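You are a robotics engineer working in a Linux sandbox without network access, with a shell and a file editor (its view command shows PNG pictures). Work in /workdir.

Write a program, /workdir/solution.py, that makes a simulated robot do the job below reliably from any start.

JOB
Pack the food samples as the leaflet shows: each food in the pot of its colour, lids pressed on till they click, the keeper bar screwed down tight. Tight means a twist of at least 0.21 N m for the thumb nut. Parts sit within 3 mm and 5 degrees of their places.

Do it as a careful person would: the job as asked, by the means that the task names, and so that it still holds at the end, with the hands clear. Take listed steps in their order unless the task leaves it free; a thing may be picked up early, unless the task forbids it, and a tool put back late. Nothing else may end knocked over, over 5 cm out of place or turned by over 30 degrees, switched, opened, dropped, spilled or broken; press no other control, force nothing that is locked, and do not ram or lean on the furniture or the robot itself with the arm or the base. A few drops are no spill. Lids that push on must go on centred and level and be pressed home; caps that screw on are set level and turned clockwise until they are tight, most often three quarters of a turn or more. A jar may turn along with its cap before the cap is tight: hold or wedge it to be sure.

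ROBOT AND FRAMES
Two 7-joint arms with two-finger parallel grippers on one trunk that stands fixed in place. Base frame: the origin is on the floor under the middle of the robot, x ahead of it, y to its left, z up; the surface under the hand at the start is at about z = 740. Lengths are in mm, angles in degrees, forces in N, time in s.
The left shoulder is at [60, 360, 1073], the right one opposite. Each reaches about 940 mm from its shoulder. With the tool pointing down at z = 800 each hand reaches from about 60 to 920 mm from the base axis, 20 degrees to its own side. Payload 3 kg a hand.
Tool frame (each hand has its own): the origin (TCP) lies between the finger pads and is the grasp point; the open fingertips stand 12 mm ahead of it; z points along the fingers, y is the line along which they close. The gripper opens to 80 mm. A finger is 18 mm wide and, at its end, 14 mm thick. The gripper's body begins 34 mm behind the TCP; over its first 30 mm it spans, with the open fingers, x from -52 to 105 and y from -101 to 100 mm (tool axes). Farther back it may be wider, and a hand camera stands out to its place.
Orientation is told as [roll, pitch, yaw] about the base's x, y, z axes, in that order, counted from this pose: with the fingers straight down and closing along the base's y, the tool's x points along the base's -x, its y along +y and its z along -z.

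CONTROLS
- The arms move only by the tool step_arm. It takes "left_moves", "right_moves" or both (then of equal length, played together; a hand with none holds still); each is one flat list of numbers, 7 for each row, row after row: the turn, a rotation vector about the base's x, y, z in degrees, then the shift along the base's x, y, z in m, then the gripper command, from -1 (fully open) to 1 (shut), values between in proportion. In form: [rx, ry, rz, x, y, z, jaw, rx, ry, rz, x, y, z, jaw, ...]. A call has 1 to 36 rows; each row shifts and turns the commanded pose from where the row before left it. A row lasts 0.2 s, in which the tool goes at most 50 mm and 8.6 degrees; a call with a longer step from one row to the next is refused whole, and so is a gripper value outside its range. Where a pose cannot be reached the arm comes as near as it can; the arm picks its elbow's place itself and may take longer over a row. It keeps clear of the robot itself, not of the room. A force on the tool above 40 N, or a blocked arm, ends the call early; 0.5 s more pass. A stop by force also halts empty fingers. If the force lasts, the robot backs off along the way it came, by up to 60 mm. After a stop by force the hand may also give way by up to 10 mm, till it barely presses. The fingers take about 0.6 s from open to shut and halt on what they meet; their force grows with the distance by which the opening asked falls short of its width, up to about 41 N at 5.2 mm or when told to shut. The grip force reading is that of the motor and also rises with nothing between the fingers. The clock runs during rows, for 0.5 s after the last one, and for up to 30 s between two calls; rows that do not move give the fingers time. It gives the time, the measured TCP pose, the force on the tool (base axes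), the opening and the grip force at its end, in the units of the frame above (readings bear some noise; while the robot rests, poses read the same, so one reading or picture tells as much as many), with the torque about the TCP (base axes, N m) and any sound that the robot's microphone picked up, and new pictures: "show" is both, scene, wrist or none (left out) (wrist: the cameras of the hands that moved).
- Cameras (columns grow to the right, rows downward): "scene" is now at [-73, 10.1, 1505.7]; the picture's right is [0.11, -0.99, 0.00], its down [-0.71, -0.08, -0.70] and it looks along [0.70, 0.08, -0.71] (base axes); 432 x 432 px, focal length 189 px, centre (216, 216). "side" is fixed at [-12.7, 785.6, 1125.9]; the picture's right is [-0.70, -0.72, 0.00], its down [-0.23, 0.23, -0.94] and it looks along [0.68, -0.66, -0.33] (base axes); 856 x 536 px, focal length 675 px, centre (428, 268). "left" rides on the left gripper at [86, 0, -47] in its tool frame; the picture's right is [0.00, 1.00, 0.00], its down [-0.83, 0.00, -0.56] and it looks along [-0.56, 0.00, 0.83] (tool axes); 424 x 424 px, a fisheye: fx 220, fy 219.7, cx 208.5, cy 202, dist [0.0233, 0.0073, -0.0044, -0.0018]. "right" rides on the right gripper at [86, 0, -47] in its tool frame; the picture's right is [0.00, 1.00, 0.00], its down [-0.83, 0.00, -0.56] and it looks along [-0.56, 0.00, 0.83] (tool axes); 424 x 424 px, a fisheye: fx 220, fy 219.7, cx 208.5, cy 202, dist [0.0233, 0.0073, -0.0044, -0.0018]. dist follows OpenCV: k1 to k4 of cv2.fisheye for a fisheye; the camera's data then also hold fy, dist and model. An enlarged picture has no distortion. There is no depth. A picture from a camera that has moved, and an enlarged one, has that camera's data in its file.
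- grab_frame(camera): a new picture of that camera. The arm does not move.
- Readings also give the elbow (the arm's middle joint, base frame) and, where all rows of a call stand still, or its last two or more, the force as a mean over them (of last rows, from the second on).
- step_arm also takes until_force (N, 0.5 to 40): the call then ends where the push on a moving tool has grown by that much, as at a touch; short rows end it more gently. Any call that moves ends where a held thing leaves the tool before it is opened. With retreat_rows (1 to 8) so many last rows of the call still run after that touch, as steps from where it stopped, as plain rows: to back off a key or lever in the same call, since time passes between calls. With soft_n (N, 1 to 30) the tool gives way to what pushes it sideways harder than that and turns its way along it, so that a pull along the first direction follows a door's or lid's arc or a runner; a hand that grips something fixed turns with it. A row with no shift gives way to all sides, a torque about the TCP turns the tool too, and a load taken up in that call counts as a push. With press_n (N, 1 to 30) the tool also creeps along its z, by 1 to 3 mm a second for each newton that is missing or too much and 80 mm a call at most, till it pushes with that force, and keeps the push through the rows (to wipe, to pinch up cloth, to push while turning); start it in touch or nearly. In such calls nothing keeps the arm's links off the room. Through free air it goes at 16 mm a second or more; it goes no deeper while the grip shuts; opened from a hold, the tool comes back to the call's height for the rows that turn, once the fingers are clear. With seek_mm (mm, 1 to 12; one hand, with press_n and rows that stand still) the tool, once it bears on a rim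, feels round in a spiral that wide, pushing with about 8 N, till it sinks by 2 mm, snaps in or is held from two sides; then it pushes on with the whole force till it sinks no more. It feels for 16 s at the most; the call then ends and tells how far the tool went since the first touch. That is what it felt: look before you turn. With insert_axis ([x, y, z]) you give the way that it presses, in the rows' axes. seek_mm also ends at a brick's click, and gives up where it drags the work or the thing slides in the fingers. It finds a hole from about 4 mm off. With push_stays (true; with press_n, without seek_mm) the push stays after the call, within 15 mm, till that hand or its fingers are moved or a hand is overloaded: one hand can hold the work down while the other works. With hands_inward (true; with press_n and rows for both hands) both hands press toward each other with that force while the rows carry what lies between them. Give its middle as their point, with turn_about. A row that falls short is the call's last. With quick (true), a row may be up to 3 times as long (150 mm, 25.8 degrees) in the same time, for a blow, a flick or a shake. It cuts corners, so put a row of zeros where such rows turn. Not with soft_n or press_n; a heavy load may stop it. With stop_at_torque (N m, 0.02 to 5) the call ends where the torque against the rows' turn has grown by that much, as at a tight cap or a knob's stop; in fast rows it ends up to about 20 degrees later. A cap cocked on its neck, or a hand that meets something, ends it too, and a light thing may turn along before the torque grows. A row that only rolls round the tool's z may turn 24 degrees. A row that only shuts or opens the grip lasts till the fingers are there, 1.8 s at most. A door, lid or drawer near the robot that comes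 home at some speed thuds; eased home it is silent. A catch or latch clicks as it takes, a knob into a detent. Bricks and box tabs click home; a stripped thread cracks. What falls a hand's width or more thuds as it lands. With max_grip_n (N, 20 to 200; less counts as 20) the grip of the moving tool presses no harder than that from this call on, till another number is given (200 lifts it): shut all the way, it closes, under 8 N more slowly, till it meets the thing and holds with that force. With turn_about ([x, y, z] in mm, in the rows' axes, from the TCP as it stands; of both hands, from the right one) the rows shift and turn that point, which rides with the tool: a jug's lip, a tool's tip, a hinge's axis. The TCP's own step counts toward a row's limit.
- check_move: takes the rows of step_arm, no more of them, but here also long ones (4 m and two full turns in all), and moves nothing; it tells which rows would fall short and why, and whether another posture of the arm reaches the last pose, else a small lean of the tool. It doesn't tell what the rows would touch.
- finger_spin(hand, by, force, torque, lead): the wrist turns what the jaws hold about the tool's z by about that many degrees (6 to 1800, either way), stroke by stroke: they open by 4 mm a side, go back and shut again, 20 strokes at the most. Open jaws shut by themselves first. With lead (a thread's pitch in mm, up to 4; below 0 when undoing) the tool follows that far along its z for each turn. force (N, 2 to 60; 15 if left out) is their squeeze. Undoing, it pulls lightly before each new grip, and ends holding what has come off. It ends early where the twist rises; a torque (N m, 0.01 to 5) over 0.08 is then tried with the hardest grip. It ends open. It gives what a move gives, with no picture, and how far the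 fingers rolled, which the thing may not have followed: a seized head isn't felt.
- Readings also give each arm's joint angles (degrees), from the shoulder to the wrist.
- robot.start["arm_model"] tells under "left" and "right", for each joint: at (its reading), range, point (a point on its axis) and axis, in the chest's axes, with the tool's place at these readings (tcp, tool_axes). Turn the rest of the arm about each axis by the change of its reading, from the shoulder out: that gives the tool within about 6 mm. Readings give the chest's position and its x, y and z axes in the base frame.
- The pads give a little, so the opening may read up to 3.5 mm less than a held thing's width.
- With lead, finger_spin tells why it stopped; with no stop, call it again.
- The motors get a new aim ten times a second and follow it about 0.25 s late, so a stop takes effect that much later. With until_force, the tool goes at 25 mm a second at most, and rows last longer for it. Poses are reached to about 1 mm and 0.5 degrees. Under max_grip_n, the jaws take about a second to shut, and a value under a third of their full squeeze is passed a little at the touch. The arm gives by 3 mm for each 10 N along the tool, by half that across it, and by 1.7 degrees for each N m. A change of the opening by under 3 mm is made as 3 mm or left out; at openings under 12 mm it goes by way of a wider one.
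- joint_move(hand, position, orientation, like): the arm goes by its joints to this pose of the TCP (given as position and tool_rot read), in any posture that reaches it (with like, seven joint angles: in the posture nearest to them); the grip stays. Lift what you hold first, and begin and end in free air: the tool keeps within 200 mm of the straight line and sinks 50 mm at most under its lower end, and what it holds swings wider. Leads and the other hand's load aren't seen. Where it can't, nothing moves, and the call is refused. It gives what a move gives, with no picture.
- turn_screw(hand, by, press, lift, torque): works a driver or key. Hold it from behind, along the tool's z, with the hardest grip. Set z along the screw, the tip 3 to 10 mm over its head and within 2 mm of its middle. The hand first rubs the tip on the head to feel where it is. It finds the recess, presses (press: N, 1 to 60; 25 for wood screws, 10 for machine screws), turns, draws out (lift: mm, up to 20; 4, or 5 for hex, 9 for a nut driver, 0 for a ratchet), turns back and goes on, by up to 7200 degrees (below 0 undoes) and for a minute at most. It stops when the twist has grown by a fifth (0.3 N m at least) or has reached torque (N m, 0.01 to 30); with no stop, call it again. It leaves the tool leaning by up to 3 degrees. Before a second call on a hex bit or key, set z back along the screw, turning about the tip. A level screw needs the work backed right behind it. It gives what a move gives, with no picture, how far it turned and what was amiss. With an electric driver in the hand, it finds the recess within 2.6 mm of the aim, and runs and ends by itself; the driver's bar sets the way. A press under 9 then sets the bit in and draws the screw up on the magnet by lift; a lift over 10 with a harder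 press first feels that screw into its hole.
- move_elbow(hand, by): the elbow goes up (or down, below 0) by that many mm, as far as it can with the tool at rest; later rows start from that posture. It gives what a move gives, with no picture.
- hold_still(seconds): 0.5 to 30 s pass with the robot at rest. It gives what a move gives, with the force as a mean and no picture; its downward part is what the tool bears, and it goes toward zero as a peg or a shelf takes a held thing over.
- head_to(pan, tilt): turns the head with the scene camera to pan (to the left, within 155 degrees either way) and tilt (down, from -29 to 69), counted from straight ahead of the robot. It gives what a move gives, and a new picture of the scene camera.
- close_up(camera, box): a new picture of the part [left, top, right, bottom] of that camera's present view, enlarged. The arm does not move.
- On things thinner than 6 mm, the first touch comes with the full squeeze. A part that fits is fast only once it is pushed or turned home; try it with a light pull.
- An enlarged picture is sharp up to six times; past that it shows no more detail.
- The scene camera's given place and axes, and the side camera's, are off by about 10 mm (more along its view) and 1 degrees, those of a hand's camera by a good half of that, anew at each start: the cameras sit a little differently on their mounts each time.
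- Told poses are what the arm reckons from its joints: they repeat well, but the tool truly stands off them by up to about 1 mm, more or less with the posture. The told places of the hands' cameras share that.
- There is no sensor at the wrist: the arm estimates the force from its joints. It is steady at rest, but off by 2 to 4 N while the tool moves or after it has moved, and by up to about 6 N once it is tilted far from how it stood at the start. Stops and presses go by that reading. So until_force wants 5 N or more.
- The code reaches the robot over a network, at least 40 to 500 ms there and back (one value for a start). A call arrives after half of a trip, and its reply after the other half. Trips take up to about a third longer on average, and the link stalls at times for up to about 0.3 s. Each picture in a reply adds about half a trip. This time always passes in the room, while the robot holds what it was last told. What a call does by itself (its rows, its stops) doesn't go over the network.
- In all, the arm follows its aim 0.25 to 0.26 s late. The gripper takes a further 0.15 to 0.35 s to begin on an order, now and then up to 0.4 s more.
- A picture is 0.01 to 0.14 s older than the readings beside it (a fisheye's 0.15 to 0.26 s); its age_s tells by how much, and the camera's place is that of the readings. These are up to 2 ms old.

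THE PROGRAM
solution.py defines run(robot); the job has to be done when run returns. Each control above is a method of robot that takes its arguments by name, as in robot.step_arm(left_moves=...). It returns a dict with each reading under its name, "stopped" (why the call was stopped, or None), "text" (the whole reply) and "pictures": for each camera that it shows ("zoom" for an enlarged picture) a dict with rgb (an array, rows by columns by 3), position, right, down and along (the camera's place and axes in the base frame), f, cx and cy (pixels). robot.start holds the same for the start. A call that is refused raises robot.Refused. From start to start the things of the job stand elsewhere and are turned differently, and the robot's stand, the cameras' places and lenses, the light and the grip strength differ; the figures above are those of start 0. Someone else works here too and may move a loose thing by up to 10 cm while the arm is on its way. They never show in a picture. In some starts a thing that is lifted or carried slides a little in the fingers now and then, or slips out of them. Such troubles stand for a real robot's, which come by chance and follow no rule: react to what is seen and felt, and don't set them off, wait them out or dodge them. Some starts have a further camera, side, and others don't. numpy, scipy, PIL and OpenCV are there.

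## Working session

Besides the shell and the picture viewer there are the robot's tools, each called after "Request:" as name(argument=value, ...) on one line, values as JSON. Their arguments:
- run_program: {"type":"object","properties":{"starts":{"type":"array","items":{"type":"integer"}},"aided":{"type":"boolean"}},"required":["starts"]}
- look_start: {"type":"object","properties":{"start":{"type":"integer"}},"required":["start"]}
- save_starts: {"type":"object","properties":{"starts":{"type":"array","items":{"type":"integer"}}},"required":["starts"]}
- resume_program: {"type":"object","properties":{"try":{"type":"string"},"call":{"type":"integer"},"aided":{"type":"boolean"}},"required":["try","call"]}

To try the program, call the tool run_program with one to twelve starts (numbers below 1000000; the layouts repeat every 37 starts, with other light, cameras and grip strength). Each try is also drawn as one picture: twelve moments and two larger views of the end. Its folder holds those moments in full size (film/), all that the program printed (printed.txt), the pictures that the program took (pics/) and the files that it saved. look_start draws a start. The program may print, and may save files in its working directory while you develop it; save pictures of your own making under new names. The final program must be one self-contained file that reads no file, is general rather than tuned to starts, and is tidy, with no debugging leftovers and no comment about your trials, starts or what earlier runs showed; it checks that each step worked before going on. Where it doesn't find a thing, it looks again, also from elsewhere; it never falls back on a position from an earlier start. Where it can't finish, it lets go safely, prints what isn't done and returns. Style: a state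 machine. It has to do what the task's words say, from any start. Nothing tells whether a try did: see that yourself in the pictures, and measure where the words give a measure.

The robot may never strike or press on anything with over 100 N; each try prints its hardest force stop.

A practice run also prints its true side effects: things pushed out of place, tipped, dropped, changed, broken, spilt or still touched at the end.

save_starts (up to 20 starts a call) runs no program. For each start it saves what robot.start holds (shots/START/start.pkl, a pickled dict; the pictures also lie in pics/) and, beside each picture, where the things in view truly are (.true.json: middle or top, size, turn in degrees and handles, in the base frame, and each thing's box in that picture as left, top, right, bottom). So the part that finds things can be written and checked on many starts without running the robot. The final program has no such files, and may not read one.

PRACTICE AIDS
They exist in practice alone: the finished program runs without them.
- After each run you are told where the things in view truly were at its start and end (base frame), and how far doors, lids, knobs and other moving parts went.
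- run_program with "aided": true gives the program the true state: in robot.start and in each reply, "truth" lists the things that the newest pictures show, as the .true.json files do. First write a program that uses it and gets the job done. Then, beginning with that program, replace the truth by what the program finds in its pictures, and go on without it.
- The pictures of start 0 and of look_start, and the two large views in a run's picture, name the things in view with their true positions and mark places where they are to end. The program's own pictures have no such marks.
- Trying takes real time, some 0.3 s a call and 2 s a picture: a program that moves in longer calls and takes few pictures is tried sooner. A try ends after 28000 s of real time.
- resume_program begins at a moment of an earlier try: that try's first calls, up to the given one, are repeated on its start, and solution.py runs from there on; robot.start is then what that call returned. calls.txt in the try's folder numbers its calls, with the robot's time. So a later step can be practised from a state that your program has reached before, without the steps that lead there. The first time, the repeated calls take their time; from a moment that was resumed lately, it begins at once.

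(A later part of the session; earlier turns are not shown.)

```bash
cd /workdir && ls && diff -r src src_v11; cmp solution.py final_v2.py && echo same
```

```text
ba0.pkl
ba0.py
ba1.py
build.py
cal1.pkl
cal12.pkl
cal20.pkl
cal24.pkl
cal25.pkl
cal34.pkl
cal5.pkl
cal8.pkl
col0.py
dev_collect.py
dev_wrap.py
e1.py
e10.py
e11.py
e12.py
e13.py
e14.py
e2.py
e3.py
e4.py
e5.py
e6.py
e7.py
e8.py
e9.py
ed.py
ends.py
far.pkl
far2.pkl
final.py
final_v1.py
final_v2.py
foods.pkl
lf0.py
lf1.py
lf2.py
lib0.py
lib1.py
main.py
meas.py
mont.py
off.py
pics
pots.pkl
probe.py
runs
sg1.pkl
sg12.pkl
sg20.pkl
sg24.pkl
sg25.pkl
sg34.pkl
sg5.pkl
sg8.pkl
shots
solution.py
src
src_v1
src_v10
src_v11
src_v2
src_v3
src_v4
src_v5
src_v6
src_v7
src_v8
src_v9
start0
t1.py
t10.py
t11.py
t11bar.txt
t11bar2.txt
t12.py
t13.py
t2.py
t20.py
t21.py
t22.py
t23.py
t24.py
t25.py
t26.py
t27.py
t28.py
t29.py
t3.py
t30.py
t31.py
t32.py
t33.py
t34.py
t35.py
t36.py
t37.py
t38.py
t39.py
t4.py
t40.py
t41.py
t42.py
t43.py
t44.py
t45.py
t5.py
t6.py
t60.py
t61.py
t62.py
t63.py
t64.py
t65.py
t66.py
t67.py
t68.py
t69.py
t7.py
t70.py
t71.py
t72.py
t73.py
t74.py
t75.py
t76.py
t77.py
t78.py
t79.py
t8.py
t80.py
t9.py
tr.py
truth.py
v.png
v2.png
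vis0.py
x1.py
x10.py
x11.py
x12.py
x13.py
x14.py
x15.py
x16.py
x17.py
x2.py
x3.py
x4.py
x5.py
x6.py
x7.py
x8.py
x9.py
xdrop.py
diff -r src/d_shapes.py src_v11/d_shapes.py
108c108
<          "white": ("rice", food_shape(lump(30, 30, 26.8, 2.45))),
---
>          "white": ("rice", food_shape(lump(30, 30, 24.7, 2.45))),
diff -r src/g_job.py src_v11/g_job.py
179c179
<         if part.kind in ("nut", "food"):    # the jaws hide much of it, and shift it only along their own line
---
>         if part.kind == "nut":              # the jaws hide much of it, and shift it only along their own line
181,182d180
<         if part.kind == "food":             # squeezed out of its shape, it lies midway between them
<             held = held.moved(-held.p * [0, 1, 0])
same
```

```bash
cd /workdir && grep -n "def vantage" -A45 src/f_plan.py
```

```text
293:    def vantage(self, arm, point, height, swing=0.0, lean=0.0):
294-        """A pose that high over the point from which the arm's camera sees it; None if there is none."""
295-        bearing, tilt, cloud = arm.bearing(point), np.radians(lean), self.bench.obstacles()
296-        camera = Pose(np.zeros(3), 0, lean).frame.out(CAMERA)
297-        ahead = -camera[0] - (height + camera[2]) * np.tan(np.radians(22) - tilt)
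298-        for back in (*range(0, 240, 20), -20, -40, -60):
299-            pose = Pose(point + height * UP + ahead * turn(bearing + swing)[:, 0] - back * turn(bearing)[:, 0],
300-                        bearing + swing, lean)
301-            if arm.reaches(pose) and clearance(pose, 80, cloud) > 25:
302-                return pose
303-        return None
304-
305-    def route(self, arm, goal, load=None):
306-        """Poses by way of which the arm gets to the goal through free air."""
307-        cloud = self.bench.obstacles(*(load[:1] if load else ()))
308-        gap = max(arm.gap, arm.opening)
309-        needed = min(14.0, *(clearance(pose, gap, cloud, load) - 1 for pose in (arm.pose, goal)))
310-        spare = 5 if arm.reaches(arm.pose, 5) and arm.reaches(goal, 5) else 16
311-
312-        for share, (back, rise) in product((1.0, 0.5), DETOURS):     # share: of the lean that is kept on the way
313-            ways = [arm.drawn_in(replace(end, lean=share * end.lean), back).raised(rise)
314-                    for end in (arm.pose, goal) if back or rise] + [goal]
315-            poses = [pose for a, b in zip([arm.pose] + ways, ways) for pose in a.steps_to(b, 20, 8)]
316-            if all(arm.reaches(pose, spare) for pose in poses) and all(
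317-                    clearance(pose, gap, cloud, load) > max(needed, 0.5) for pose in poses):
318-                return ways
319-        return None
320-
```

```bash
cd /workdir && python3 final.py && cp solution.py final_v3.py && cp -r src src_v12 && diff final_v2.py final_v3.py; wc -l solution.py; python3 -m pyflakes solution.py 2>&1 | head; grep -n "open(\|imwrite\|pickle\|truth\|import " solution.py
```

```text
2203 lines
566c566
<          "white": ("rice", food_shape(lump(30, 30, 24.7, 2.45))),
---
>          "white": ("rice", food_shape(lump(30, 30, 26.8, 2.45))),
1748c1748
<         if part.kind == "nut":              # the jaws hide much of it, and shift it only along their own line
---
>         if part.kind in ("nut", "food"):    # the jaws hide much of it, and shift it only along their own line
1749a1750,1751
>         if part.kind == "food":             # squeezed out of its shape, it lies midway between them
>             held = held.moved(-held.p * [0, 1, 0])
2203 solution.py
python3.13: No module named pyflakes
6:from collections import namedtuple
7:from contextlib import suppress
8:from dataclasses import dataclass, field, replace
9:from enum import Enum, auto
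10:from functools import cached_property, lru_cache
11:from itertools import islice, product
13:import cv2
14:import numpy as np
15:from scipy.optimize import least_squares
16:from scipy.spatial.transform import Rotation
```

Request:
run_program(starts=[206,207,208,209,210,211,212,213,214,215,216,217])

```text
start 206: the program ran to its end; ended at 1208 s after 641 calls; force stops 0; side effects: none; picture: runs/085_start206/film.png
truly, at the start (base frame, mm): sample carrier middle [695.0, 40.0, 782.0], turned -90.0 degrees; white sample pot middle [833.0, 38.0, 762.0], turned 96.0 degrees; rice ball middle [572.0, -361.0, 756.0], turned -80.0 degrees; brown sample pot middle [713.0, 308.0, 762.0], turned 8.0 degrees; chicken bite middle [647.0, -293.0, 755.0], turned -66.0 degrees; orange sample pot middle [705.0, 558.0, 762.0], turned -43.0 degrees; carrot round middle [582.0, -217.0, 755.0], turned -94.0 degrees; yellow sample pot middle [831.0, 213.0, 762.0], turned 174.0 degrees; small corn round middle [577.0, -288.0, 754.0], turned -87.0 degrees; green sample pot middle [787.0, 477.0, 762.0], turned -168.0 degrees; chayote cube middle [651.0, -221.0, 755.0], turned -73.0 degrees; red sample pot middle [508.0, 320.0, 762.0], turned -115.0 degrees; watermelon cube middle [642.0, -365.0, 755.0], turned -59.0 degrees; keeper bar middle [803.0, -249.0, 757.0], turned -109.0 degrees; pot lid middle [651.0, 415.0, 747.0], turned -147.0 degrees; pot lid middle [849.0, 366.0, 747.0], turned -178.0 degrees
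truly, at the end (base frame, mm): sample carrier middle [696.0, 39.0, 782.0], turned -90.0 degrees; white sample pot middle [743.0, 119.0, 769.0], turned 145.0 degrees; rice ball middle [742.0, 119.0, 763.0], turned -79.0 degrees; brown sample pot middle [743.0, 38.0, 769.0], turned 2.0 degrees; chicken bite middle [742.0, 38.0, 762.0], turned -102.0 degrees; orange sample pot middle [742.0, -44.0, 769.0], turned -41.0 degrees; carrot round middle [741.0, -45.0, 762.0], turned -88.0 degrees; yellow sample pot middle [652.0, 120.0, 770.0], turned 173.0 degrees; small corn round middle [651.0, 120.0, 762.0], turned -82.0 degrees; green sample pot middle [651.0, 39.0, 769.0], turned 31.0 degrees; chayote cube middle [649.0, 39.0, 762.0], turned -91.0 degrees; red sample pot middle [651.0, -44.0, 770.0], turned -114.0 degrees; watermelon cube middle [651.0, -41.0, 763.0], turned -89.0 degrees; keeper bar middle [697.0, 38.0, 801.0], turned -91.0 degrees; pot lid middle [651.0, 39.0, 790.0], turned -168.0 degrees; pot lid middle [651.0, -44.0, 790.0], turned -178.0 degrees
grasp: the orange pot is not where it was
the thumb nut is tight at 0.40 N m

start 207: the program ran to its end; ended at 1349 s after 626 calls; force stops 0; side effects: none; picture: runs/085_start207/film.png
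truly, at the start (base frame, mm): sample carrier middle [565.0, 90.0, 782.0], turned -90.0 degrees; white sample pot middle [588.0, 556.0, 762.0], turned 1.0 degrees; rice ball middle [456.0, -324.0, 756.0], turned -75.0 degrees; brown sample pot middle [490.0, 349.0, 762.0], turned -77.0 degrees; chicken bite middle [525.0, -250.0, 755.0], turned -61.0 degrees; orange sample pot middle [804.0, 400.0, 762.0], turned -79.0 degrees; carrot round middle [454.0, -179.0, 755.0], turned -89.0 degrees; yellow sample pot middle [870.0, 517.0, 762.0], turned -11.0 degrees; small corn round middle [455.0, -251.0, 754.0], turned -82.0 degrees; green sample pot middle [606.0, 291.0, 762.0], turned -165.0 degrees; chayote cube middle [524.0, -178.0, 755.0], turned -68.0 degrees; red sample pot middle [643.0, 480.0, 762.0], turned 171.0 degrees; watermelon cube middle [526.0, -322.0, 755.0], turned -54.0 degrees; keeper bar middle [697.0, -237.0, 757.0], turned -74.0 degrees; pot lid middle [496.0, 424.0, 747.0], turned 2.0 degrees; pot lid middle [379.0, 358.0, 747.0], turned -108.0 degrees
truly, at the end (base frame, mm): sample carrier middle [565.0, 90.0, 782.0], turned -90.0 degrees; white sample pot middle [611.0, 171.0, 769.0], turned 18.0 degrees; rice ball middle [611.0, 172.0, 763.0], turned -64.0 degrees; brown sample pot middle [610.0, 89.0, 769.0], turned -82.0 degrees; chicken bite middle [608.0, 89.0, 762.0], turned -89.0 degrees; orange sample pot middle [612.0, 7.0, 770.0], turned -79.0 degrees; carrot round middle [612.0, 6.0, 762.0], turned -85.0 degrees; yellow sample pot middle [519.0, 171.0, 769.0], turned -46.0 degrees; small corn round middle [519.0, 170.0, 761.0], turned -78.0 degrees; green sample pot middle [520.0, 89.0, 769.0], turned 34.0 degrees; chayote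 cube middle [517.0, 88.0, 762.0], turned -90.0 degrees; red sample pot middle [519.0, 8.0, 770.0], turned 167.0 degrees; watermelon cube middle [519.0, 9.0, 763.0], turned -89.0 degrees; keeper bar middle [565.0, 90.0, 801.0], turned -90.0 degrees; pot lid middle [520.0, 89.0, 789.0], turned 10.0 degrees; pot lid middle [519.0, 8.0, 790.0], turned -112.0 degrees
grasp: the jaws do not hold the thumb nut
the thumb nut is tight at 0.45 N m

start 208: the program ran to its end; ended at 1863 s after 1043 calls; force stops 0; side effects: none; picture: runs/085_start208/film.png
truly, at the start (base frame, mm): sample carrier middle [694.0, 76.0, 782.0], turned -91.0 degrees; white sample pot middle [858.0, 456.0, 762.0], turned 36.0 degrees; rice ball middle [546.0, -304.0, 756.0], turned -72.0 degrees; brown sample pot middle [511.0, 353.0, 762.0], turned -134.0 degrees; chicken bite middle [610.0, -227.0, 755.0], turned -58.0 degrees; orange sample pot middle [928.0, 344.0, 762.0], turned 12.0 degrees; carrot round middle [535.0, -160.0, 755.0], turned -86.0 degrees; yellow sample pot middle [882.0, 243.0, 762.0], turned 2.0 degrees; small corn round middle [541.0, -232.0, 754.0], turned -79.0 degrees; green sample pot middle [769.0, 473.0, 762.0], turned 82.0 degrees; chayote cube middle [605.0, -155.0, 755.0], turned -65.0 degrees; red sample pot middle [812.0, 361.0, 762.0], turned -68.0 degrees; watermelon cube middle [616.0, -299.0, 755.0], turned -51.0 degrees; keeper bar middle [741.0, -179.0, 757.0], turned -88.0 degrees; pot lid middle [605.0, 560.0, 747.0], turned 31.0 degrees; pot lid middle [483.0, 249.0, 747.0], turned -13.0 degrees
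truly, at the end (base frame, mm): sample carrier middle [697.0, 76.0, 782.0], turned -91.0 degrees; white sample pot middle [746.0, 156.0, 769.0], turned 60.0 degrees; rice ball middle [745.0, 156.0, 763.0], turned -68.0 degrees; brown sample pot middle [744.0, 74.0, 770.0], turned -140.0 degrees; chicken bite middle [741.0, 74.0, 763.0], turned -95.0 degrees; orange sample pot middle [742.0, -7.0, 770.0], turned 34.0 degrees; carrot round middle [743.0, -9.0, 763.0], turned -89.0 degrees; yellow sample pot middle [653.0, 159.0, 770.0], turned -14.0 degrees; small corn round middle [652.0, 158.0, 762.0], turned -65.0 degrees; green sample pot middle [650.0, 78.0, 770.0], turned -80.0 degrees; chayote cube middle [653.0, 77.0, 762.0], turned -2.0 degrees; red sample pot middle [649.0, -6.0, 769.0], turned -69.0 degrees; watermelon cube middle [649.0, -6.0, 762.0], turned -91.0 degrees; keeper bar middle [697.0, 75.0, 801.0], turned -92.0 degrees; pot lid middle [654.0, 159.0, 790.0], turned 14.0 degrees; pot lid middle [745.0, 156.0, 790.0], turned 34.0 degrees
grasp: the orange pot is not where it was
grasp: the left hand has lost what it held
seat: the thumb nut does not come to rest in its place
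tighten: the nut is not tight yet
the thumb nut is tight at 0.40 N m

start 209: the program ran to its end; ended at 1368 s after 669 calls; force stops 0; side effects: none; picture: runs/085_start209/film.png
truly, at the start (base frame, mm): sample carrier middle [755.0, 85.0, 782.0], turned -94.0 degrees; white sample pot middle [760.0, 313.0, 762.0], turned 55.0 degrees; rice ball middle [621.0, -327.0, 756.0], turned -74.0 degrees; brown sample pot middle [844.0, 327.0, 762.0], turned 26.0 degrees; chicken bite middle [688.0, -252.0, 755.0], turned -60.0 degrees; orange sample pot middle [918.0, 520.0, 762.0], turned 139.0 degrees; carrot round middle [616.0, -183.0, 755.0], turned -88.0 degrees; yellow sample pot middle [580.0, 449.0, 762.0], turned 134.0 degrees; small corn round middle [619.0, -254.0, 754.0], turned -81.0 degrees; green sample pot middle [800.0, 548.0, 762.0], turned 148.0 degrees; chayote cube middle [686.0, -180.0, 755.0], turned -67.0 degrees; red sample pot middle [719.0, 459.0, 762.0], turned 110.0 degrees; watermelon cube middle [691.0, -324.0, 755.0], turned -53.0 degrees; keeper bar middle [905.0, -200.0, 757.0], turned -89.0 degrees; pot lid middle [582.0, 545.0, 747.0], turned -60.0 degrees; pot lid middle [557.0, 291.0, 747.0], turned 87.0 degrees
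truly, at the end (base frame, mm): sample carrier middle [756.0, 85.0, 782.0], turned -94.0 degrees; white sample pot middle [808.0, 162.0, 770.0], turned 78.0 degrees; rice ball middle [807.0, 161.0, 764.0], turned -90.0 degrees; brown sample pot middle [802.0, 81.0, 770.0], turned 16.0 degrees; chicken bite middle [802.0, 80.0, 763.0], turned -96.0 degrees; orange sample pot middle [795.0, 0.0, 770.0], turned -171.0 degrees; carrot round middle [796.0, 0.0, 762.0], turned -82.0 degrees; yellow sample pot middle [717.0, 170.0, 769.0], turned 101.0 degrees; small corn round middle [716.0, 170.0, 761.0], turned -79.0 degrees; green sample pot middle [711.0, 89.0, 769.0], turned 143.0 degrees; chayote cube middle [710.0, 89.0, 762.0], turned -96.0 degrees; red sample pot middle [703.0, 6.0, 769.0], turned 92.0 degrees; watermelon cube middle [704.0, 5.0, 762.0], turned -94.0 degrees; keeper bar middle [756.0, 85.0, 801.0], turned 85.0 degrees; pot lid middle [717.0, 170.0, 789.0], turned -62.0 degrees; pot lid middle [711.0, 89.0, 789.0], turned 77.0 degrees
grasp: the lid is not where it was
the thumb nut is tight at 0.45 N m

start 210: the program ran to its end; ended at 1261 s after 675 calls; force stops 0; side effects: none; picture: runs/085_start210/film.png
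truly, at the start (base frame, mm): sample carrier middle [606.0, -5.0, 782.0], turned 174.0 degrees; white sample pot middle [895.0, 475.0, 762.0], turned 95.0 degrees; rice ball middle [577.0, -349.0, 756.0], turned -73.0 degrees; brown sample pot middle [653.0, 531.0, 762.0], turned -17.0 degrees; chicken bite middle [643.0, -274.0, 755.0], turned -59.0 degrees; orange sample pot middle [723.0, 334.0, 762.0], turned -100.0 degrees; carrot round middle [570.0, -205.0, 755.0], turned -87.0 degrees; yellow sample pot middle [763.0, 502.0, 762.0], turned 126.0 degrees; small corn round middle [573.0, -277.0, 754.0], turned -80.0 degrees; green sample pot middle [815.0, 178.0, 762.0], turned -89.0 degrees; chayote cube middle [640.0, -202.0, 755.0], turned -66.0 degrees; red sample pot middle [594.0, 408.0, 762.0], turned 46.0 degrees; watermelon cube middle [647.0, -345.0, 755.0], turned -52.0 degrees; keeper bar middle [810.0, -281.0, 757.0], turned -83.0 degrees; pot lid middle [513.0, 213.0, 747.0], turned -124.0 degrees; pot lid middle [754.0, 415.0, 747.0], turned -3.0 degrees
truly, at the end (base frame, mm): sample carrier middle [604.0, -5.0, 782.0], turned 174.0 degrees; white sample pot middle [680.0, -60.0, 770.0], turned 76.0 degrees; rice ball middle [679.0, -59.0, 764.0], turned -69.0 degrees; brown sample pot middle [599.0, -52.0, 769.0], turned -82.0 degrees; chicken bite middle [599.0, -50.0, 762.0], turned -12.0 degrees; orange sample pot middle [518.0, -43.0, 769.0], turned -100.0 degrees; carrot round middle [518.0, -43.0, 762.0], turned -88.0 degrees; yellow sample pot middle [689.0, 31.0, 769.0], turned 96.0 degrees; small corn round middle [689.0, 31.0, 761.0], turned -76.0 degrees; green sample pot middle [608.0, 40.0, 770.0], turned -9.0 degrees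; chayote cube middle [607.0, 40.0, 762.0], turned -95.0 degrees; red sample pot middle [526.0, 48.0, 770.0], turned 28.0 degrees; watermelon cube middle [526.0, 49.0, 763.0], turned -6.0 degrees; keeper bar middle [604.0, -6.0, 801.0], turned -5.0 degrees; pot lid middle [518.0, -43.0, 789.0], turned -125.0 degrees; pot lid middle [608.0, 40.0, 790.0], turned -48.0 degrees
seat: the lid does not come to rest in its place
grasp: the lid is not where it was
the thumb nut is tight at 0.43 N m

start 211: the program ran to its end; ended at 1342 s after 770 calls; force stops 0; side effects: none; picture: runs/085_start211/film.png
truly, at the start (base frame, mm): sample carrier middle [666.0, 164.0, 782.0], turned 88.0 degrees; white sample pot middle [821.0, 293.0, 762.0], turned 72.0 degrees; rice ball middle [574.0, -198.0, 756.0], turned -70.0 degrees; brown sample pot middle [806.0, 382.0, 762.0], turned 80.0 degrees; chicken bite middle [636.0, -119.0, 755.0], turned -56.0 degrees; orange sample pot middle [900.0, 606.0, 762.0], turned 137.0 degrees; carrot round middle [560.0, -54.0, 755.0], turned -84.0 degrees; yellow sample pot middle [804.0, 538.0, 762.0], turned 106.0 degrees; small corn round middle [567.0, -126.0, 754.0], turned -77.0 degrees; green sample pot middle [631.0, 654.0, 762.0], turned 169.0 degrees; chayote cube middle [629.0, -48.0, 755.0], turned -63.0 degrees; red sample pot middle [808.0, 166.0, 762.0], turned -86.0 degrees; watermelon cube middle [643.0, -191.0, 755.0], turned -49.0 degrees; keeper bar middle [790.0, -119.0, 757.0], turned -109.0 degrees; pot lid middle [536.0, 603.0, 747.0], turned -86.0 degrees; pot lid middle [574.0, 515.0, 747.0], turned 137.0 degrees
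truly, at the end (base frame, mm): sample carrier middle [665.0, 164.0, 782.0], turned 88.0 degrees; white sample pot middle [616.0, 83.0, 770.0], turned 98.0 degrees; rice ball middle [615.0, 84.0, 764.0], turned -85.0 degrees; brown sample pot middle [619.0, 167.0, 770.0], turned 68.0 degrees; chicken bite middle [618.0, 167.0, 763.0], turned -92.0 degrees; orange sample pot middle [623.0, 248.0, 769.0], turned -161.0 degrees; carrot round middle [624.0, 250.0, 762.0], turned -76.0 degrees; yellow sample pot middle [708.0, 80.0, 770.0], turned 90.0 degrees; small corn round middle [707.0, 81.0, 762.0], turned -79.0 degrees; green sample pot middle [711.0, 161.0, 770.0], turned 147.0 degrees; chayote cube middle [711.0, 162.0, 762.0], turned -91.0 degrees; red sample pot middle [714.0, 243.0, 769.0], turned -88.0 degrees; watermelon cube middle [714.0, 244.0, 762.0], turned -2.0 degrees; keeper bar middle [665.0, 163.0, 801.0], turned -93.0 degrees; pot lid middle [707.0, 80.0, 790.0], turned -134.0 degrees; pot lid middle [711.0, 161.0, 790.0], turned 141.0 degrees
grasp: the orange pot is not where it was
grasp: the left hand has lost what it held
the thumb nut is tight at 0.44 N m

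start 212: the program ran to its end; ended at 1322 s after 663 calls; force stops 0; side effects: none; picture: runs/085_start212/film.png
truly, at the start (base frame, mm): sample carrier middle [680.0, 180.0, 782.0], turned -86.0 degrees; white sample pot middle [470.0, 395.0, 762.0], turned -153.0 degrees; rice ball middle [541.0, -200.0, 756.0], turned -75.0 degrees; brown sample pot middle [656.0, 481.0, 762.0], turned 130.0 degrees; chicken bite middle [609.0, -127.0, 755.0], turned -61.0 degrees; orange sample pot middle [543.0, 472.0, 762.0], turned 97.0 degrees; carrot round middle [537.0, -56.0, 755.0], turned -89.0 degrees; yellow sample pot middle [534.0, 573.0, 762.0], turned -69.0 degrees; small corn round middle [539.0, -128.0, 754.0], turned -82.0 degrees; green sample pot middle [764.0, 377.0, 762.0], turned 161.0 degrees; chayote cube middle [607.0, -54.0, 755.0], turned -68.0 degrees; red sample pot middle [821.0, 594.0, 762.0], turned -139.0 degrees; watermelon cube middle [610.0, -198.0, 755.0], turned -54.0 degrees; keeper bar middle [739.0, -140.0, 757.0], turned -81.0 degrees; pot lid middle [434.0, 517.0, 747.0], turned 1.0 degrees; pot lid middle [486.0, 249.0, 747.0], turned 11.0 degrees
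truly, at the end (base frame, mm): sample carrier middle [677.0, 180.0, 782.0], turned -86.0 degrees; white sample pot middle [718.0, 263.0, 770.0], turned -121.0 degrees; rice ball middle [716.0, 263.0, 764.0], turned -82.0 degrees; brown sample pot middle [725.0, 183.0, 770.0], turned 129.0 degrees; chicken bite middle [728.0, 187.0, 763.0], turned -85.0 degrees; orange sample pot middle [728.0, 101.0, 770.0], turned 95.0 degrees; carrot round middle [727.0, 102.0, 762.0], turned -81.0 degrees; yellow sample pot middle [627.0, 259.0, 769.0], turned -79.0 degrees; small corn round middle [624.0, 259.0, 761.0], turned -80.0 degrees; green sample pot middle [631.0, 178.0, 769.0], turned 145.0 degrees; chayote cube middle [628.0, 179.0, 762.0], turned 3.0 degrees; red sample pot middle [636.0, 94.0, 769.0], turned -143.0 degrees; watermelon cube middle [636.0, 94.0, 762.0], turned -93.0 degrees; keeper bar middle [677.0, 181.0, 801.0], turned -86.0 degrees; pot lid middle [631.0, 178.0, 789.0], turned -6.0 degrees; pot lid middle [724.0, 183.0, 790.0], turned 9.0 degrees
the thumb nut is tight at 0.45 N m

start 213: the program ran to its end; ended at 1633 s after 813 calls; force stops 0; side effects: none; picture: runs/085_start213/film.png
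truly, at the start (base frame, mm): sample carrier middle [645.0, 83.0, 782.0], turned -10.0 degrees; white sample pot middle [732.0, 370.0, 762.0], turned -97.0 degrees; rice ball middle [492.0, -280.0, 756.0], turned -85.0 degrees; brown sample pot middle [466.0, 419.0, 762.0], turned 144.0 degrees; chicken bite middle [572.0, -219.0, 755.0], turned -71.0 degrees; orange sample pot middle [771.0, 494.0, 762.0], turned -175.0 degrees; carrot round middle [514.0, -137.0, 755.0], turned -99.0 degrees; yellow sample pot middle [888.0, 307.0, 762.0], turned -139.0 degrees; small corn round middle [503.0, -208.0, 754.0], turned -92.0 degrees; green sample pot middle [601.0, 476.0, 762.0], turned -135.0 degrees; chayote cube middle [583.0, -147.0, 755.0], turned -78.0 degrees; red sample pot middle [653.0, 362.0, 762.0], turned 22.0 degrees; watermelon cube middle [562.0, -290.0, 755.0], turned -64.0 degrees; keeper bar middle [734.0, -177.0, 757.0], turned -78.0 degrees; pot lid middle [559.0, 361.0, 747.0], turned -144.0 degrees; pot lid middle [474.0, 300.0, 747.0], turned -88.0 degrees
truly, at the end (base frame, mm): sample carrier middle [642.0, 87.0, 782.0], turned -10.0 degrees; white sample pot middle [570.0, 147.0, 770.0], turned -107.0 degrees; rice ball middle [570.0, 146.0, 764.0], turned -83.0 degrees; brown sample pot middle [652.0, 133.0, 770.0], turned -175.0 degrees; chicken bite middle [649.0, 132.0, 763.0], turned -1.0 degrees; orange sample pot middle [732.0, 116.0, 770.0], turned 180.0 degrees; carrot round middle [732.0, 117.0, 762.0], turned -89.0 degrees; yellow sample pot middle [554.0, 58.0, 769.0], turned -156.0 degrees; small corn round middle [553.0, 58.0, 761.0], turned -79.0 degrees; green sample pot middle [634.0, 42.0, 770.0], turned 160.0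 degrees; chayote cube middle [633.0, 42.0, 762.0], turned -99.0 degrees; red sample pot middle [714.0, 28.0, 769.0], turned 14.0 degrees; watermelon cube middle [714.0, 29.0, 762.0], turned -104.0 degrees; keeper bar middle [643.0, 88.0, 801.0], turned -10.0 degrees; pot lid middle [634.0, 42.0, 790.0], turned 179.0 degrees; pot lid middle [714.0, 28.0, 789.0], turned -87.0 degrees
seat: the thumb nut does not come to rest in its place
seat: the thumb nut does not come to rest in its place
seat: the thumb nut does not come to rest in its place
seat: the thumb nut does not come to rest in its place
the thumb nut is tight at 0.42 N m

start 214: the program ran to its end; ended at 1181 s after 600 calls; force stops 0; side effects: none; picture: runs/085_start214/film.png
truly, at the start (base frame, mm): sample carrier middle [667.0, 135.0, 782.0], turned -90.0 degrees; white sample pot middle [865.0, 464.0, 762.0], turned -180.0 degrees; rice ball middle [495.0, -254.0, 756.0], turned -76.0 degrees; brown sample pot middle [564.0, 337.0, 762.0], turned 55.0 degrees; chicken bite middle [565.0, -181.0, 755.0], turned -62.0 degrees; orange sample pot middle [733.0, 627.0, 762.0], turned 99.0 degrees; carrot round middle [494.0, -109.0, 755.0], turned -90.0 degrees; yellow sample pot middle [517.0, 438.0, 762.0], turned 13.0 degrees; small corn round middle [495.0, -181.0, 754.0], turned -83.0 degrees; green sample pot middle [631.0, 570.0, 762.0], turned -137.0 degrees; chayote cube middle [564.0, -109.0, 755.0], turned -69.0 degrees; red sample pot middle [677.0, 398.0, 762.0], turned -68.0 degrees; watermelon cube middle [565.0, -253.0, 755.0], turned -55.0 degrees; keeper bar middle [671.0, -148.0, 757.0], turned -97.0 degrees; pot lid middle [539.0, 580.0, 747.0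], turned 133.0 degrees; pot lid middle [418.0, 431.0, 747.0], turned -85.0 degrees
truly, at the end (base frame, mm): sample carrier middle [668.0, 134.0, 782.0], turned -90.0 degrees; white sample pot middle [714.0, 216.0, 770.0], turned 154.0 degrees; rice ball middle [714.0, 215.0, 764.0], turned -87.0 degrees; brown sample pot middle [714.0, 134.0, 770.0], turned 49.0 degrees; chicken bite middle [714.0, 133.0, 763.0], turned -92.0 degrees; orange sample pot middle [712.0, 51.0, 770.0], turned 94.0 degrees; carrot round middle [712.0, 51.0, 762.0], turned -90.0 degrees; yellow sample pot middle [623.0, 215.0, 769.0], turned -3.0 degrees; small corn round middle [618.0, 215.0, 761.0], turned -78.0 degrees; green sample pot middle [622.0, 133.0, 769.0], turned -147.0 degrees; chayote cube middle [620.0, 133.0, 762.0], turned -90.0 degrees; red sample pot middle [621.0, 52.0, 769.0], turned -69.0 degrees; watermelon cube middle [621.0, 51.0, 762.0], turned -90.0 degrees; keeper bar middle [667.0, 134.0, 801.0], turned -91.0 degrees; pot lid middle [622.0, 133.0, 789.0], turned 122.0 degrees; pot lid middle [622.0, 52.0, 789.0], turned -85.0 degrees
the thumb nut is tight at 0.35 N m

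start 215: the program ran to its end; ended at 1128 s after 606 calls; force stops 0; side effects: none; picture: runs/085_start215/film.png
truly, at the start (base frame, mm): sample carrier middle [557.0, 136.0, 782.0], turned -91.0 degrees; white sample pot middle [496.0, 416.0, 762.0], turned -117.0 degrees; rice ball middle [402.0, -259.0, 756.0], turned -85.0 degrees; brown sample pot middle [576.0, 355.0, 762.0], turned -101.0 degrees; chicken bite middle [482.0, -198.0, 755.0], turned -71.0 degrees; orange sample pot middle [658.0, 625.0, 762.0], turned 135.0 degrees; carrot round middle [424.0, -116.0, 755.0], turned -99.0 degrees; yellow sample pot middle [702.0, 322.0, 762.0], turned -152.0 degrees; small corn round middle [413.0, -188.0, 754.0], turned -92.0 degrees; green sample pot middle [368.0, 510.0, 762.0], turned 14.0 degrees; chayote cube middle [493.0, -127.0, 755.0], turned -78.0 degrees; red sample pot middle [569.0, 579.0, 762.0], turned 17.0 degrees; watermelon cube middle [472.0, -269.0, 755.0], turned -64.0 degrees; keeper bar middle [619.0, -150.0, 757.0], turned -91.0 degrees; pot lid middle [358.0, 327.0, 747.0], turned 101.0 degrees; pot lid middle [396.0, 423.0, 747.0], turned -96.0 degrees
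truly, at the end (base frame, mm): sample carrier middle [555.0, 136.0, 782.0], turned -91.0 degrees; white sample pot middle [604.0, 216.0, 769.0], turned -88.0 degrees; rice ball middle [603.0, 217.0, 763.0], turned -67.0 degrees; brown sample pot middle [602.0, 135.0, 770.0], turned -106.0 degrees; chicken bite middle [601.0, 135.0, 763.0], turned -90.0 degrees; orange sample pot middle [599.0, 52.0, 770.0], turned 135.0 degrees; carrot round middle [597.0, 46.0, 762.0], turned -94.0 degrees; yellow sample pot middle [512.0, 218.0, 770.0], turned -153.0 degrees; small corn round middle [513.0, 217.0, 762.0], turned -88.0 degrees; green sample pot middle [509.0, 137.0, 770.0], turned -160.0 degrees; chayote cube middle [508.0, 137.0, 762.0], turned -91.0 degrees; red sample pot middle [508.0, 55.0, 769.0], turned -3.0 degrees; watermelon cube middle [507.0, 57.0, 762.0], turned -90.0 degrees; keeper bar middle [555.0, 135.0, 801.0], turned -92.0 degrees; pot lid middle [603.0, 216.0, 790.0], turned 105.0 degrees; pot lid middle [509.0, 137.0, 790.0], turned -118.0 degrees
the thumb nut is tight at 0.46 N m

start 216: the program ran to its end; ended at 1387 s after 632 calls; force stops 0; side effects: none; picture: runs/085_start216/film.png
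truly, at the start (base frame, mm): sample carrier middle [673.0, 170.0, 782.0], turned -178.0 degrees; white sample pot middle [661.0, 552.0, 762.0], turned 20.0 degrees; rice ball middle [525.0, -179.0, 756.0], turned -77.0 degrees; brown sample pot middle [448.0, 514.0, 762.0], turned 106.0 degrees; chicken bite middle [596.0, -108.0, 755.0], turned -63.0 degrees; orange sample pot middle [848.0, 377.0, 762.0], turned -98.0 degrees; carrot round middle [528.0, -34.0, 755.0], turned -91.0 degrees; yellow sample pot middle [812.0, 481.0, 762.0], turned -136.0 degrees; small corn round middle [526.0, -106.0, 754.0], turned -84.0 degrees; green sample pot middle [578.0, 504.0, 762.0], turned -149.0 degrees; chayote cube middle [598.0, -36.0, 755.0], turned -70.0 degrees; red sample pot middle [574.0, 329.0, 762.0], turned -72.0 degrees; watermelon cube middle [595.0, -180.0, 755.0], turned -56.0 degrees; keeper bar middle [722.0, -91.0, 757.0], turned -99.0 degrees; pot lid middle [468.0, 213.0, 747.0], turned -122.0 degrees; pot lid middle [813.0, 591.0, 747.0], turned -15.0 degrees
truly, at the end (base frame, mm): sample carrier middle [674.0, 168.0, 782.0], turned -178.0 degrees; white sample pot middle [758.0, 125.0, 769.0], turned 22.0 degrees; rice ball middle [758.0, 124.0, 763.0], turned -96.0 degrees; brown sample pot middle [676.0, 122.0, 769.0], turned 39.0 degrees; chicken bite middle [675.0, 122.0, 762.0], turned -1.0 degrees; orange sample pot middle [593.0, 119.0, 769.0], turned -105.0 degrees; carrot round middle [593.0, 119.0, 762.0], turned -88.0 degrees; yellow sample pot middle [755.0, 216.0, 770.0], turned -158.0 degrees; small corn round middle [753.0, 216.0, 762.0], turned -82.0 degrees; green sample pot middle [673.0, 213.0, 769.0], turned -92.0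 degrees; chayote cube middle [672.0, 214.0, 762.0], turned -88.0 degrees; red sample pot middle [591.0, 209.0, 770.0], turned -80.0 degrees; watermelon cube middle [590.0, 209.0, 763.0], turned -88.0 degrees; keeper bar middle [673.0, 167.0, 801.0], turned -178.0 degrees; pot lid middle [676.0, 122.0, 789.0], turned -110.0 degrees; pot lid middle [755.0, 216.0, 790.0], turned -21.0 degrees
the thumb nut is tight at 0.40 N m

start 217: the program ran to its end; ended at 1280 s after 685 calls; force stops 0; side effects: none; picture: runs/085_start217/film.png
truly, at the start (base frame, mm): sample carrier middle [654.0, 6.0, 782.0], turned -93.0 degrees; white sample pot middle [644.0, 541.0, 762.0], turned 106.0 degrees; rice ball middle [470.0, -357.0, 756.0], turned -78.0 degrees; brown sample pot middle [525.0, 533.0, 762.0], turned 179.0 degrees; chicken bite middle [543.0, -288.0, 755.0], turned -64.0 degrees; orange sample pot middle [715.0, 378.0, 762.0], turned -172.0 degrees; carrot round middle [475.0, -213.0, 755.0], turned -92.0 degrees; yellow sample pot middle [747.0, 479.0, 762.0], turned 3.0 degrees; small corn round middle [473.0, -285.0, 754.0], turned -85.0 degrees; green sample pot middle [662.0, 214.0, 762.0], turned -89.0 degrees; chayote cube middle [545.0, -216.0, 755.0], turned -71.0 degrees; red sample pot middle [718.0, 290.0, 762.0], turned 71.0 degrees; watermelon cube middle [540.0, -359.0, 755.0], turned -57.0 degrees; keeper bar middle [782.0, -273.0, 757.0], turned -71.0 degrees; pot lid middle [467.0, 263.0, 747.0], turned 59.0 degrees; pot lid middle [470.0, 398.0, 747.0], turned 67.0 degrees
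truly, at the end (base frame, mm): sample carrier middle [653.0, 6.0, 782.0], turned -93.0 degrees; white sample pot middle [703.0, 86.0, 769.0], turned 116.0 degrees; rice ball middle [703.0, 86.0, 763.0], turned -72.0 degrees; brown sample pot middle [699.0, 2.0, 769.0], turned -166.0 degrees; chicken bite middle [699.0, 1.0, 762.0], turned -99.0 degrees; orange sample pot middle [692.0, -80.0, 769.0], turned -173.0 degrees; carrot round middle [693.0, -80.0, 762.0], turned -87.0 degrees; yellow sample pot middle [613.0, 90.0, 770.0], turned -1.0 degrees; small corn round middle [613.0, 90.0, 762.0], turned -84.0 degrees; green sample pot middle [607.0, 8.0, 770.0], turned 122.0 degrees; chayote cube middle [606.0, 11.0, 762.0], turned -4.0 degrees; red sample pot middle [603.0, -72.0, 770.0], turned 68.0 degrees; watermelon cube middle [603.0, -72.0, 763.0], turned -94.0 degrees; keeper bar middle [653.0, 6.0, 801.0], turned -94.0 degrees; pot lid middle [703.0, 86.0, 789.0], turned 65.0 degrees; pot lid middle [607.0, 8.0, 790.0], turned 43.0 degrees
grasp: the left hand has lost what it held
grasp: the right hand has lost what it held
the thumb nut is tight at 0.35 N m
```

```bash
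cd /workdir && python3 ends.py 085 && cat ends.py && ls runs/085_start213 && cat runs/085_start213/printed.txt
```

```text
import sys,glob,os,cv2,numpy as np
ims=[]
for d in sorted(glob.glob(f'runs/{sys.argv[1]}_*')):
    f=sorted(glob.glob(d+'/pics/*.png'),key=lambda x:int(os.path.basename(x).split('_')[0]))[-1]
    im=cv2.resize(cv2.imread(f)[50:270,80:340],(390,330),interpolation=cv2.INTER_CUBIC); cv2.putText(im,d[-3:],(4,18),0,0.6,(0,0,255),2); ims.append(im)
while len(ims)%4: ims.append(ims[0]*0)
cv2.imwrite('v.png',np.vstack([np.hstack(ims[i:i+4]) for i in range(0,len(ims),4)]))
calls.txt
film
film.png
pics
printed.txt
solution.py
seat: the thumb nut does not come to rest in its place
seat: the thumb nut does not come to rest in its place
seat: the thumb nut does not come to rest in its place
seat: the thumb nut does not come to rest in its place
the thumb nut is tight at 0.42 N m
```

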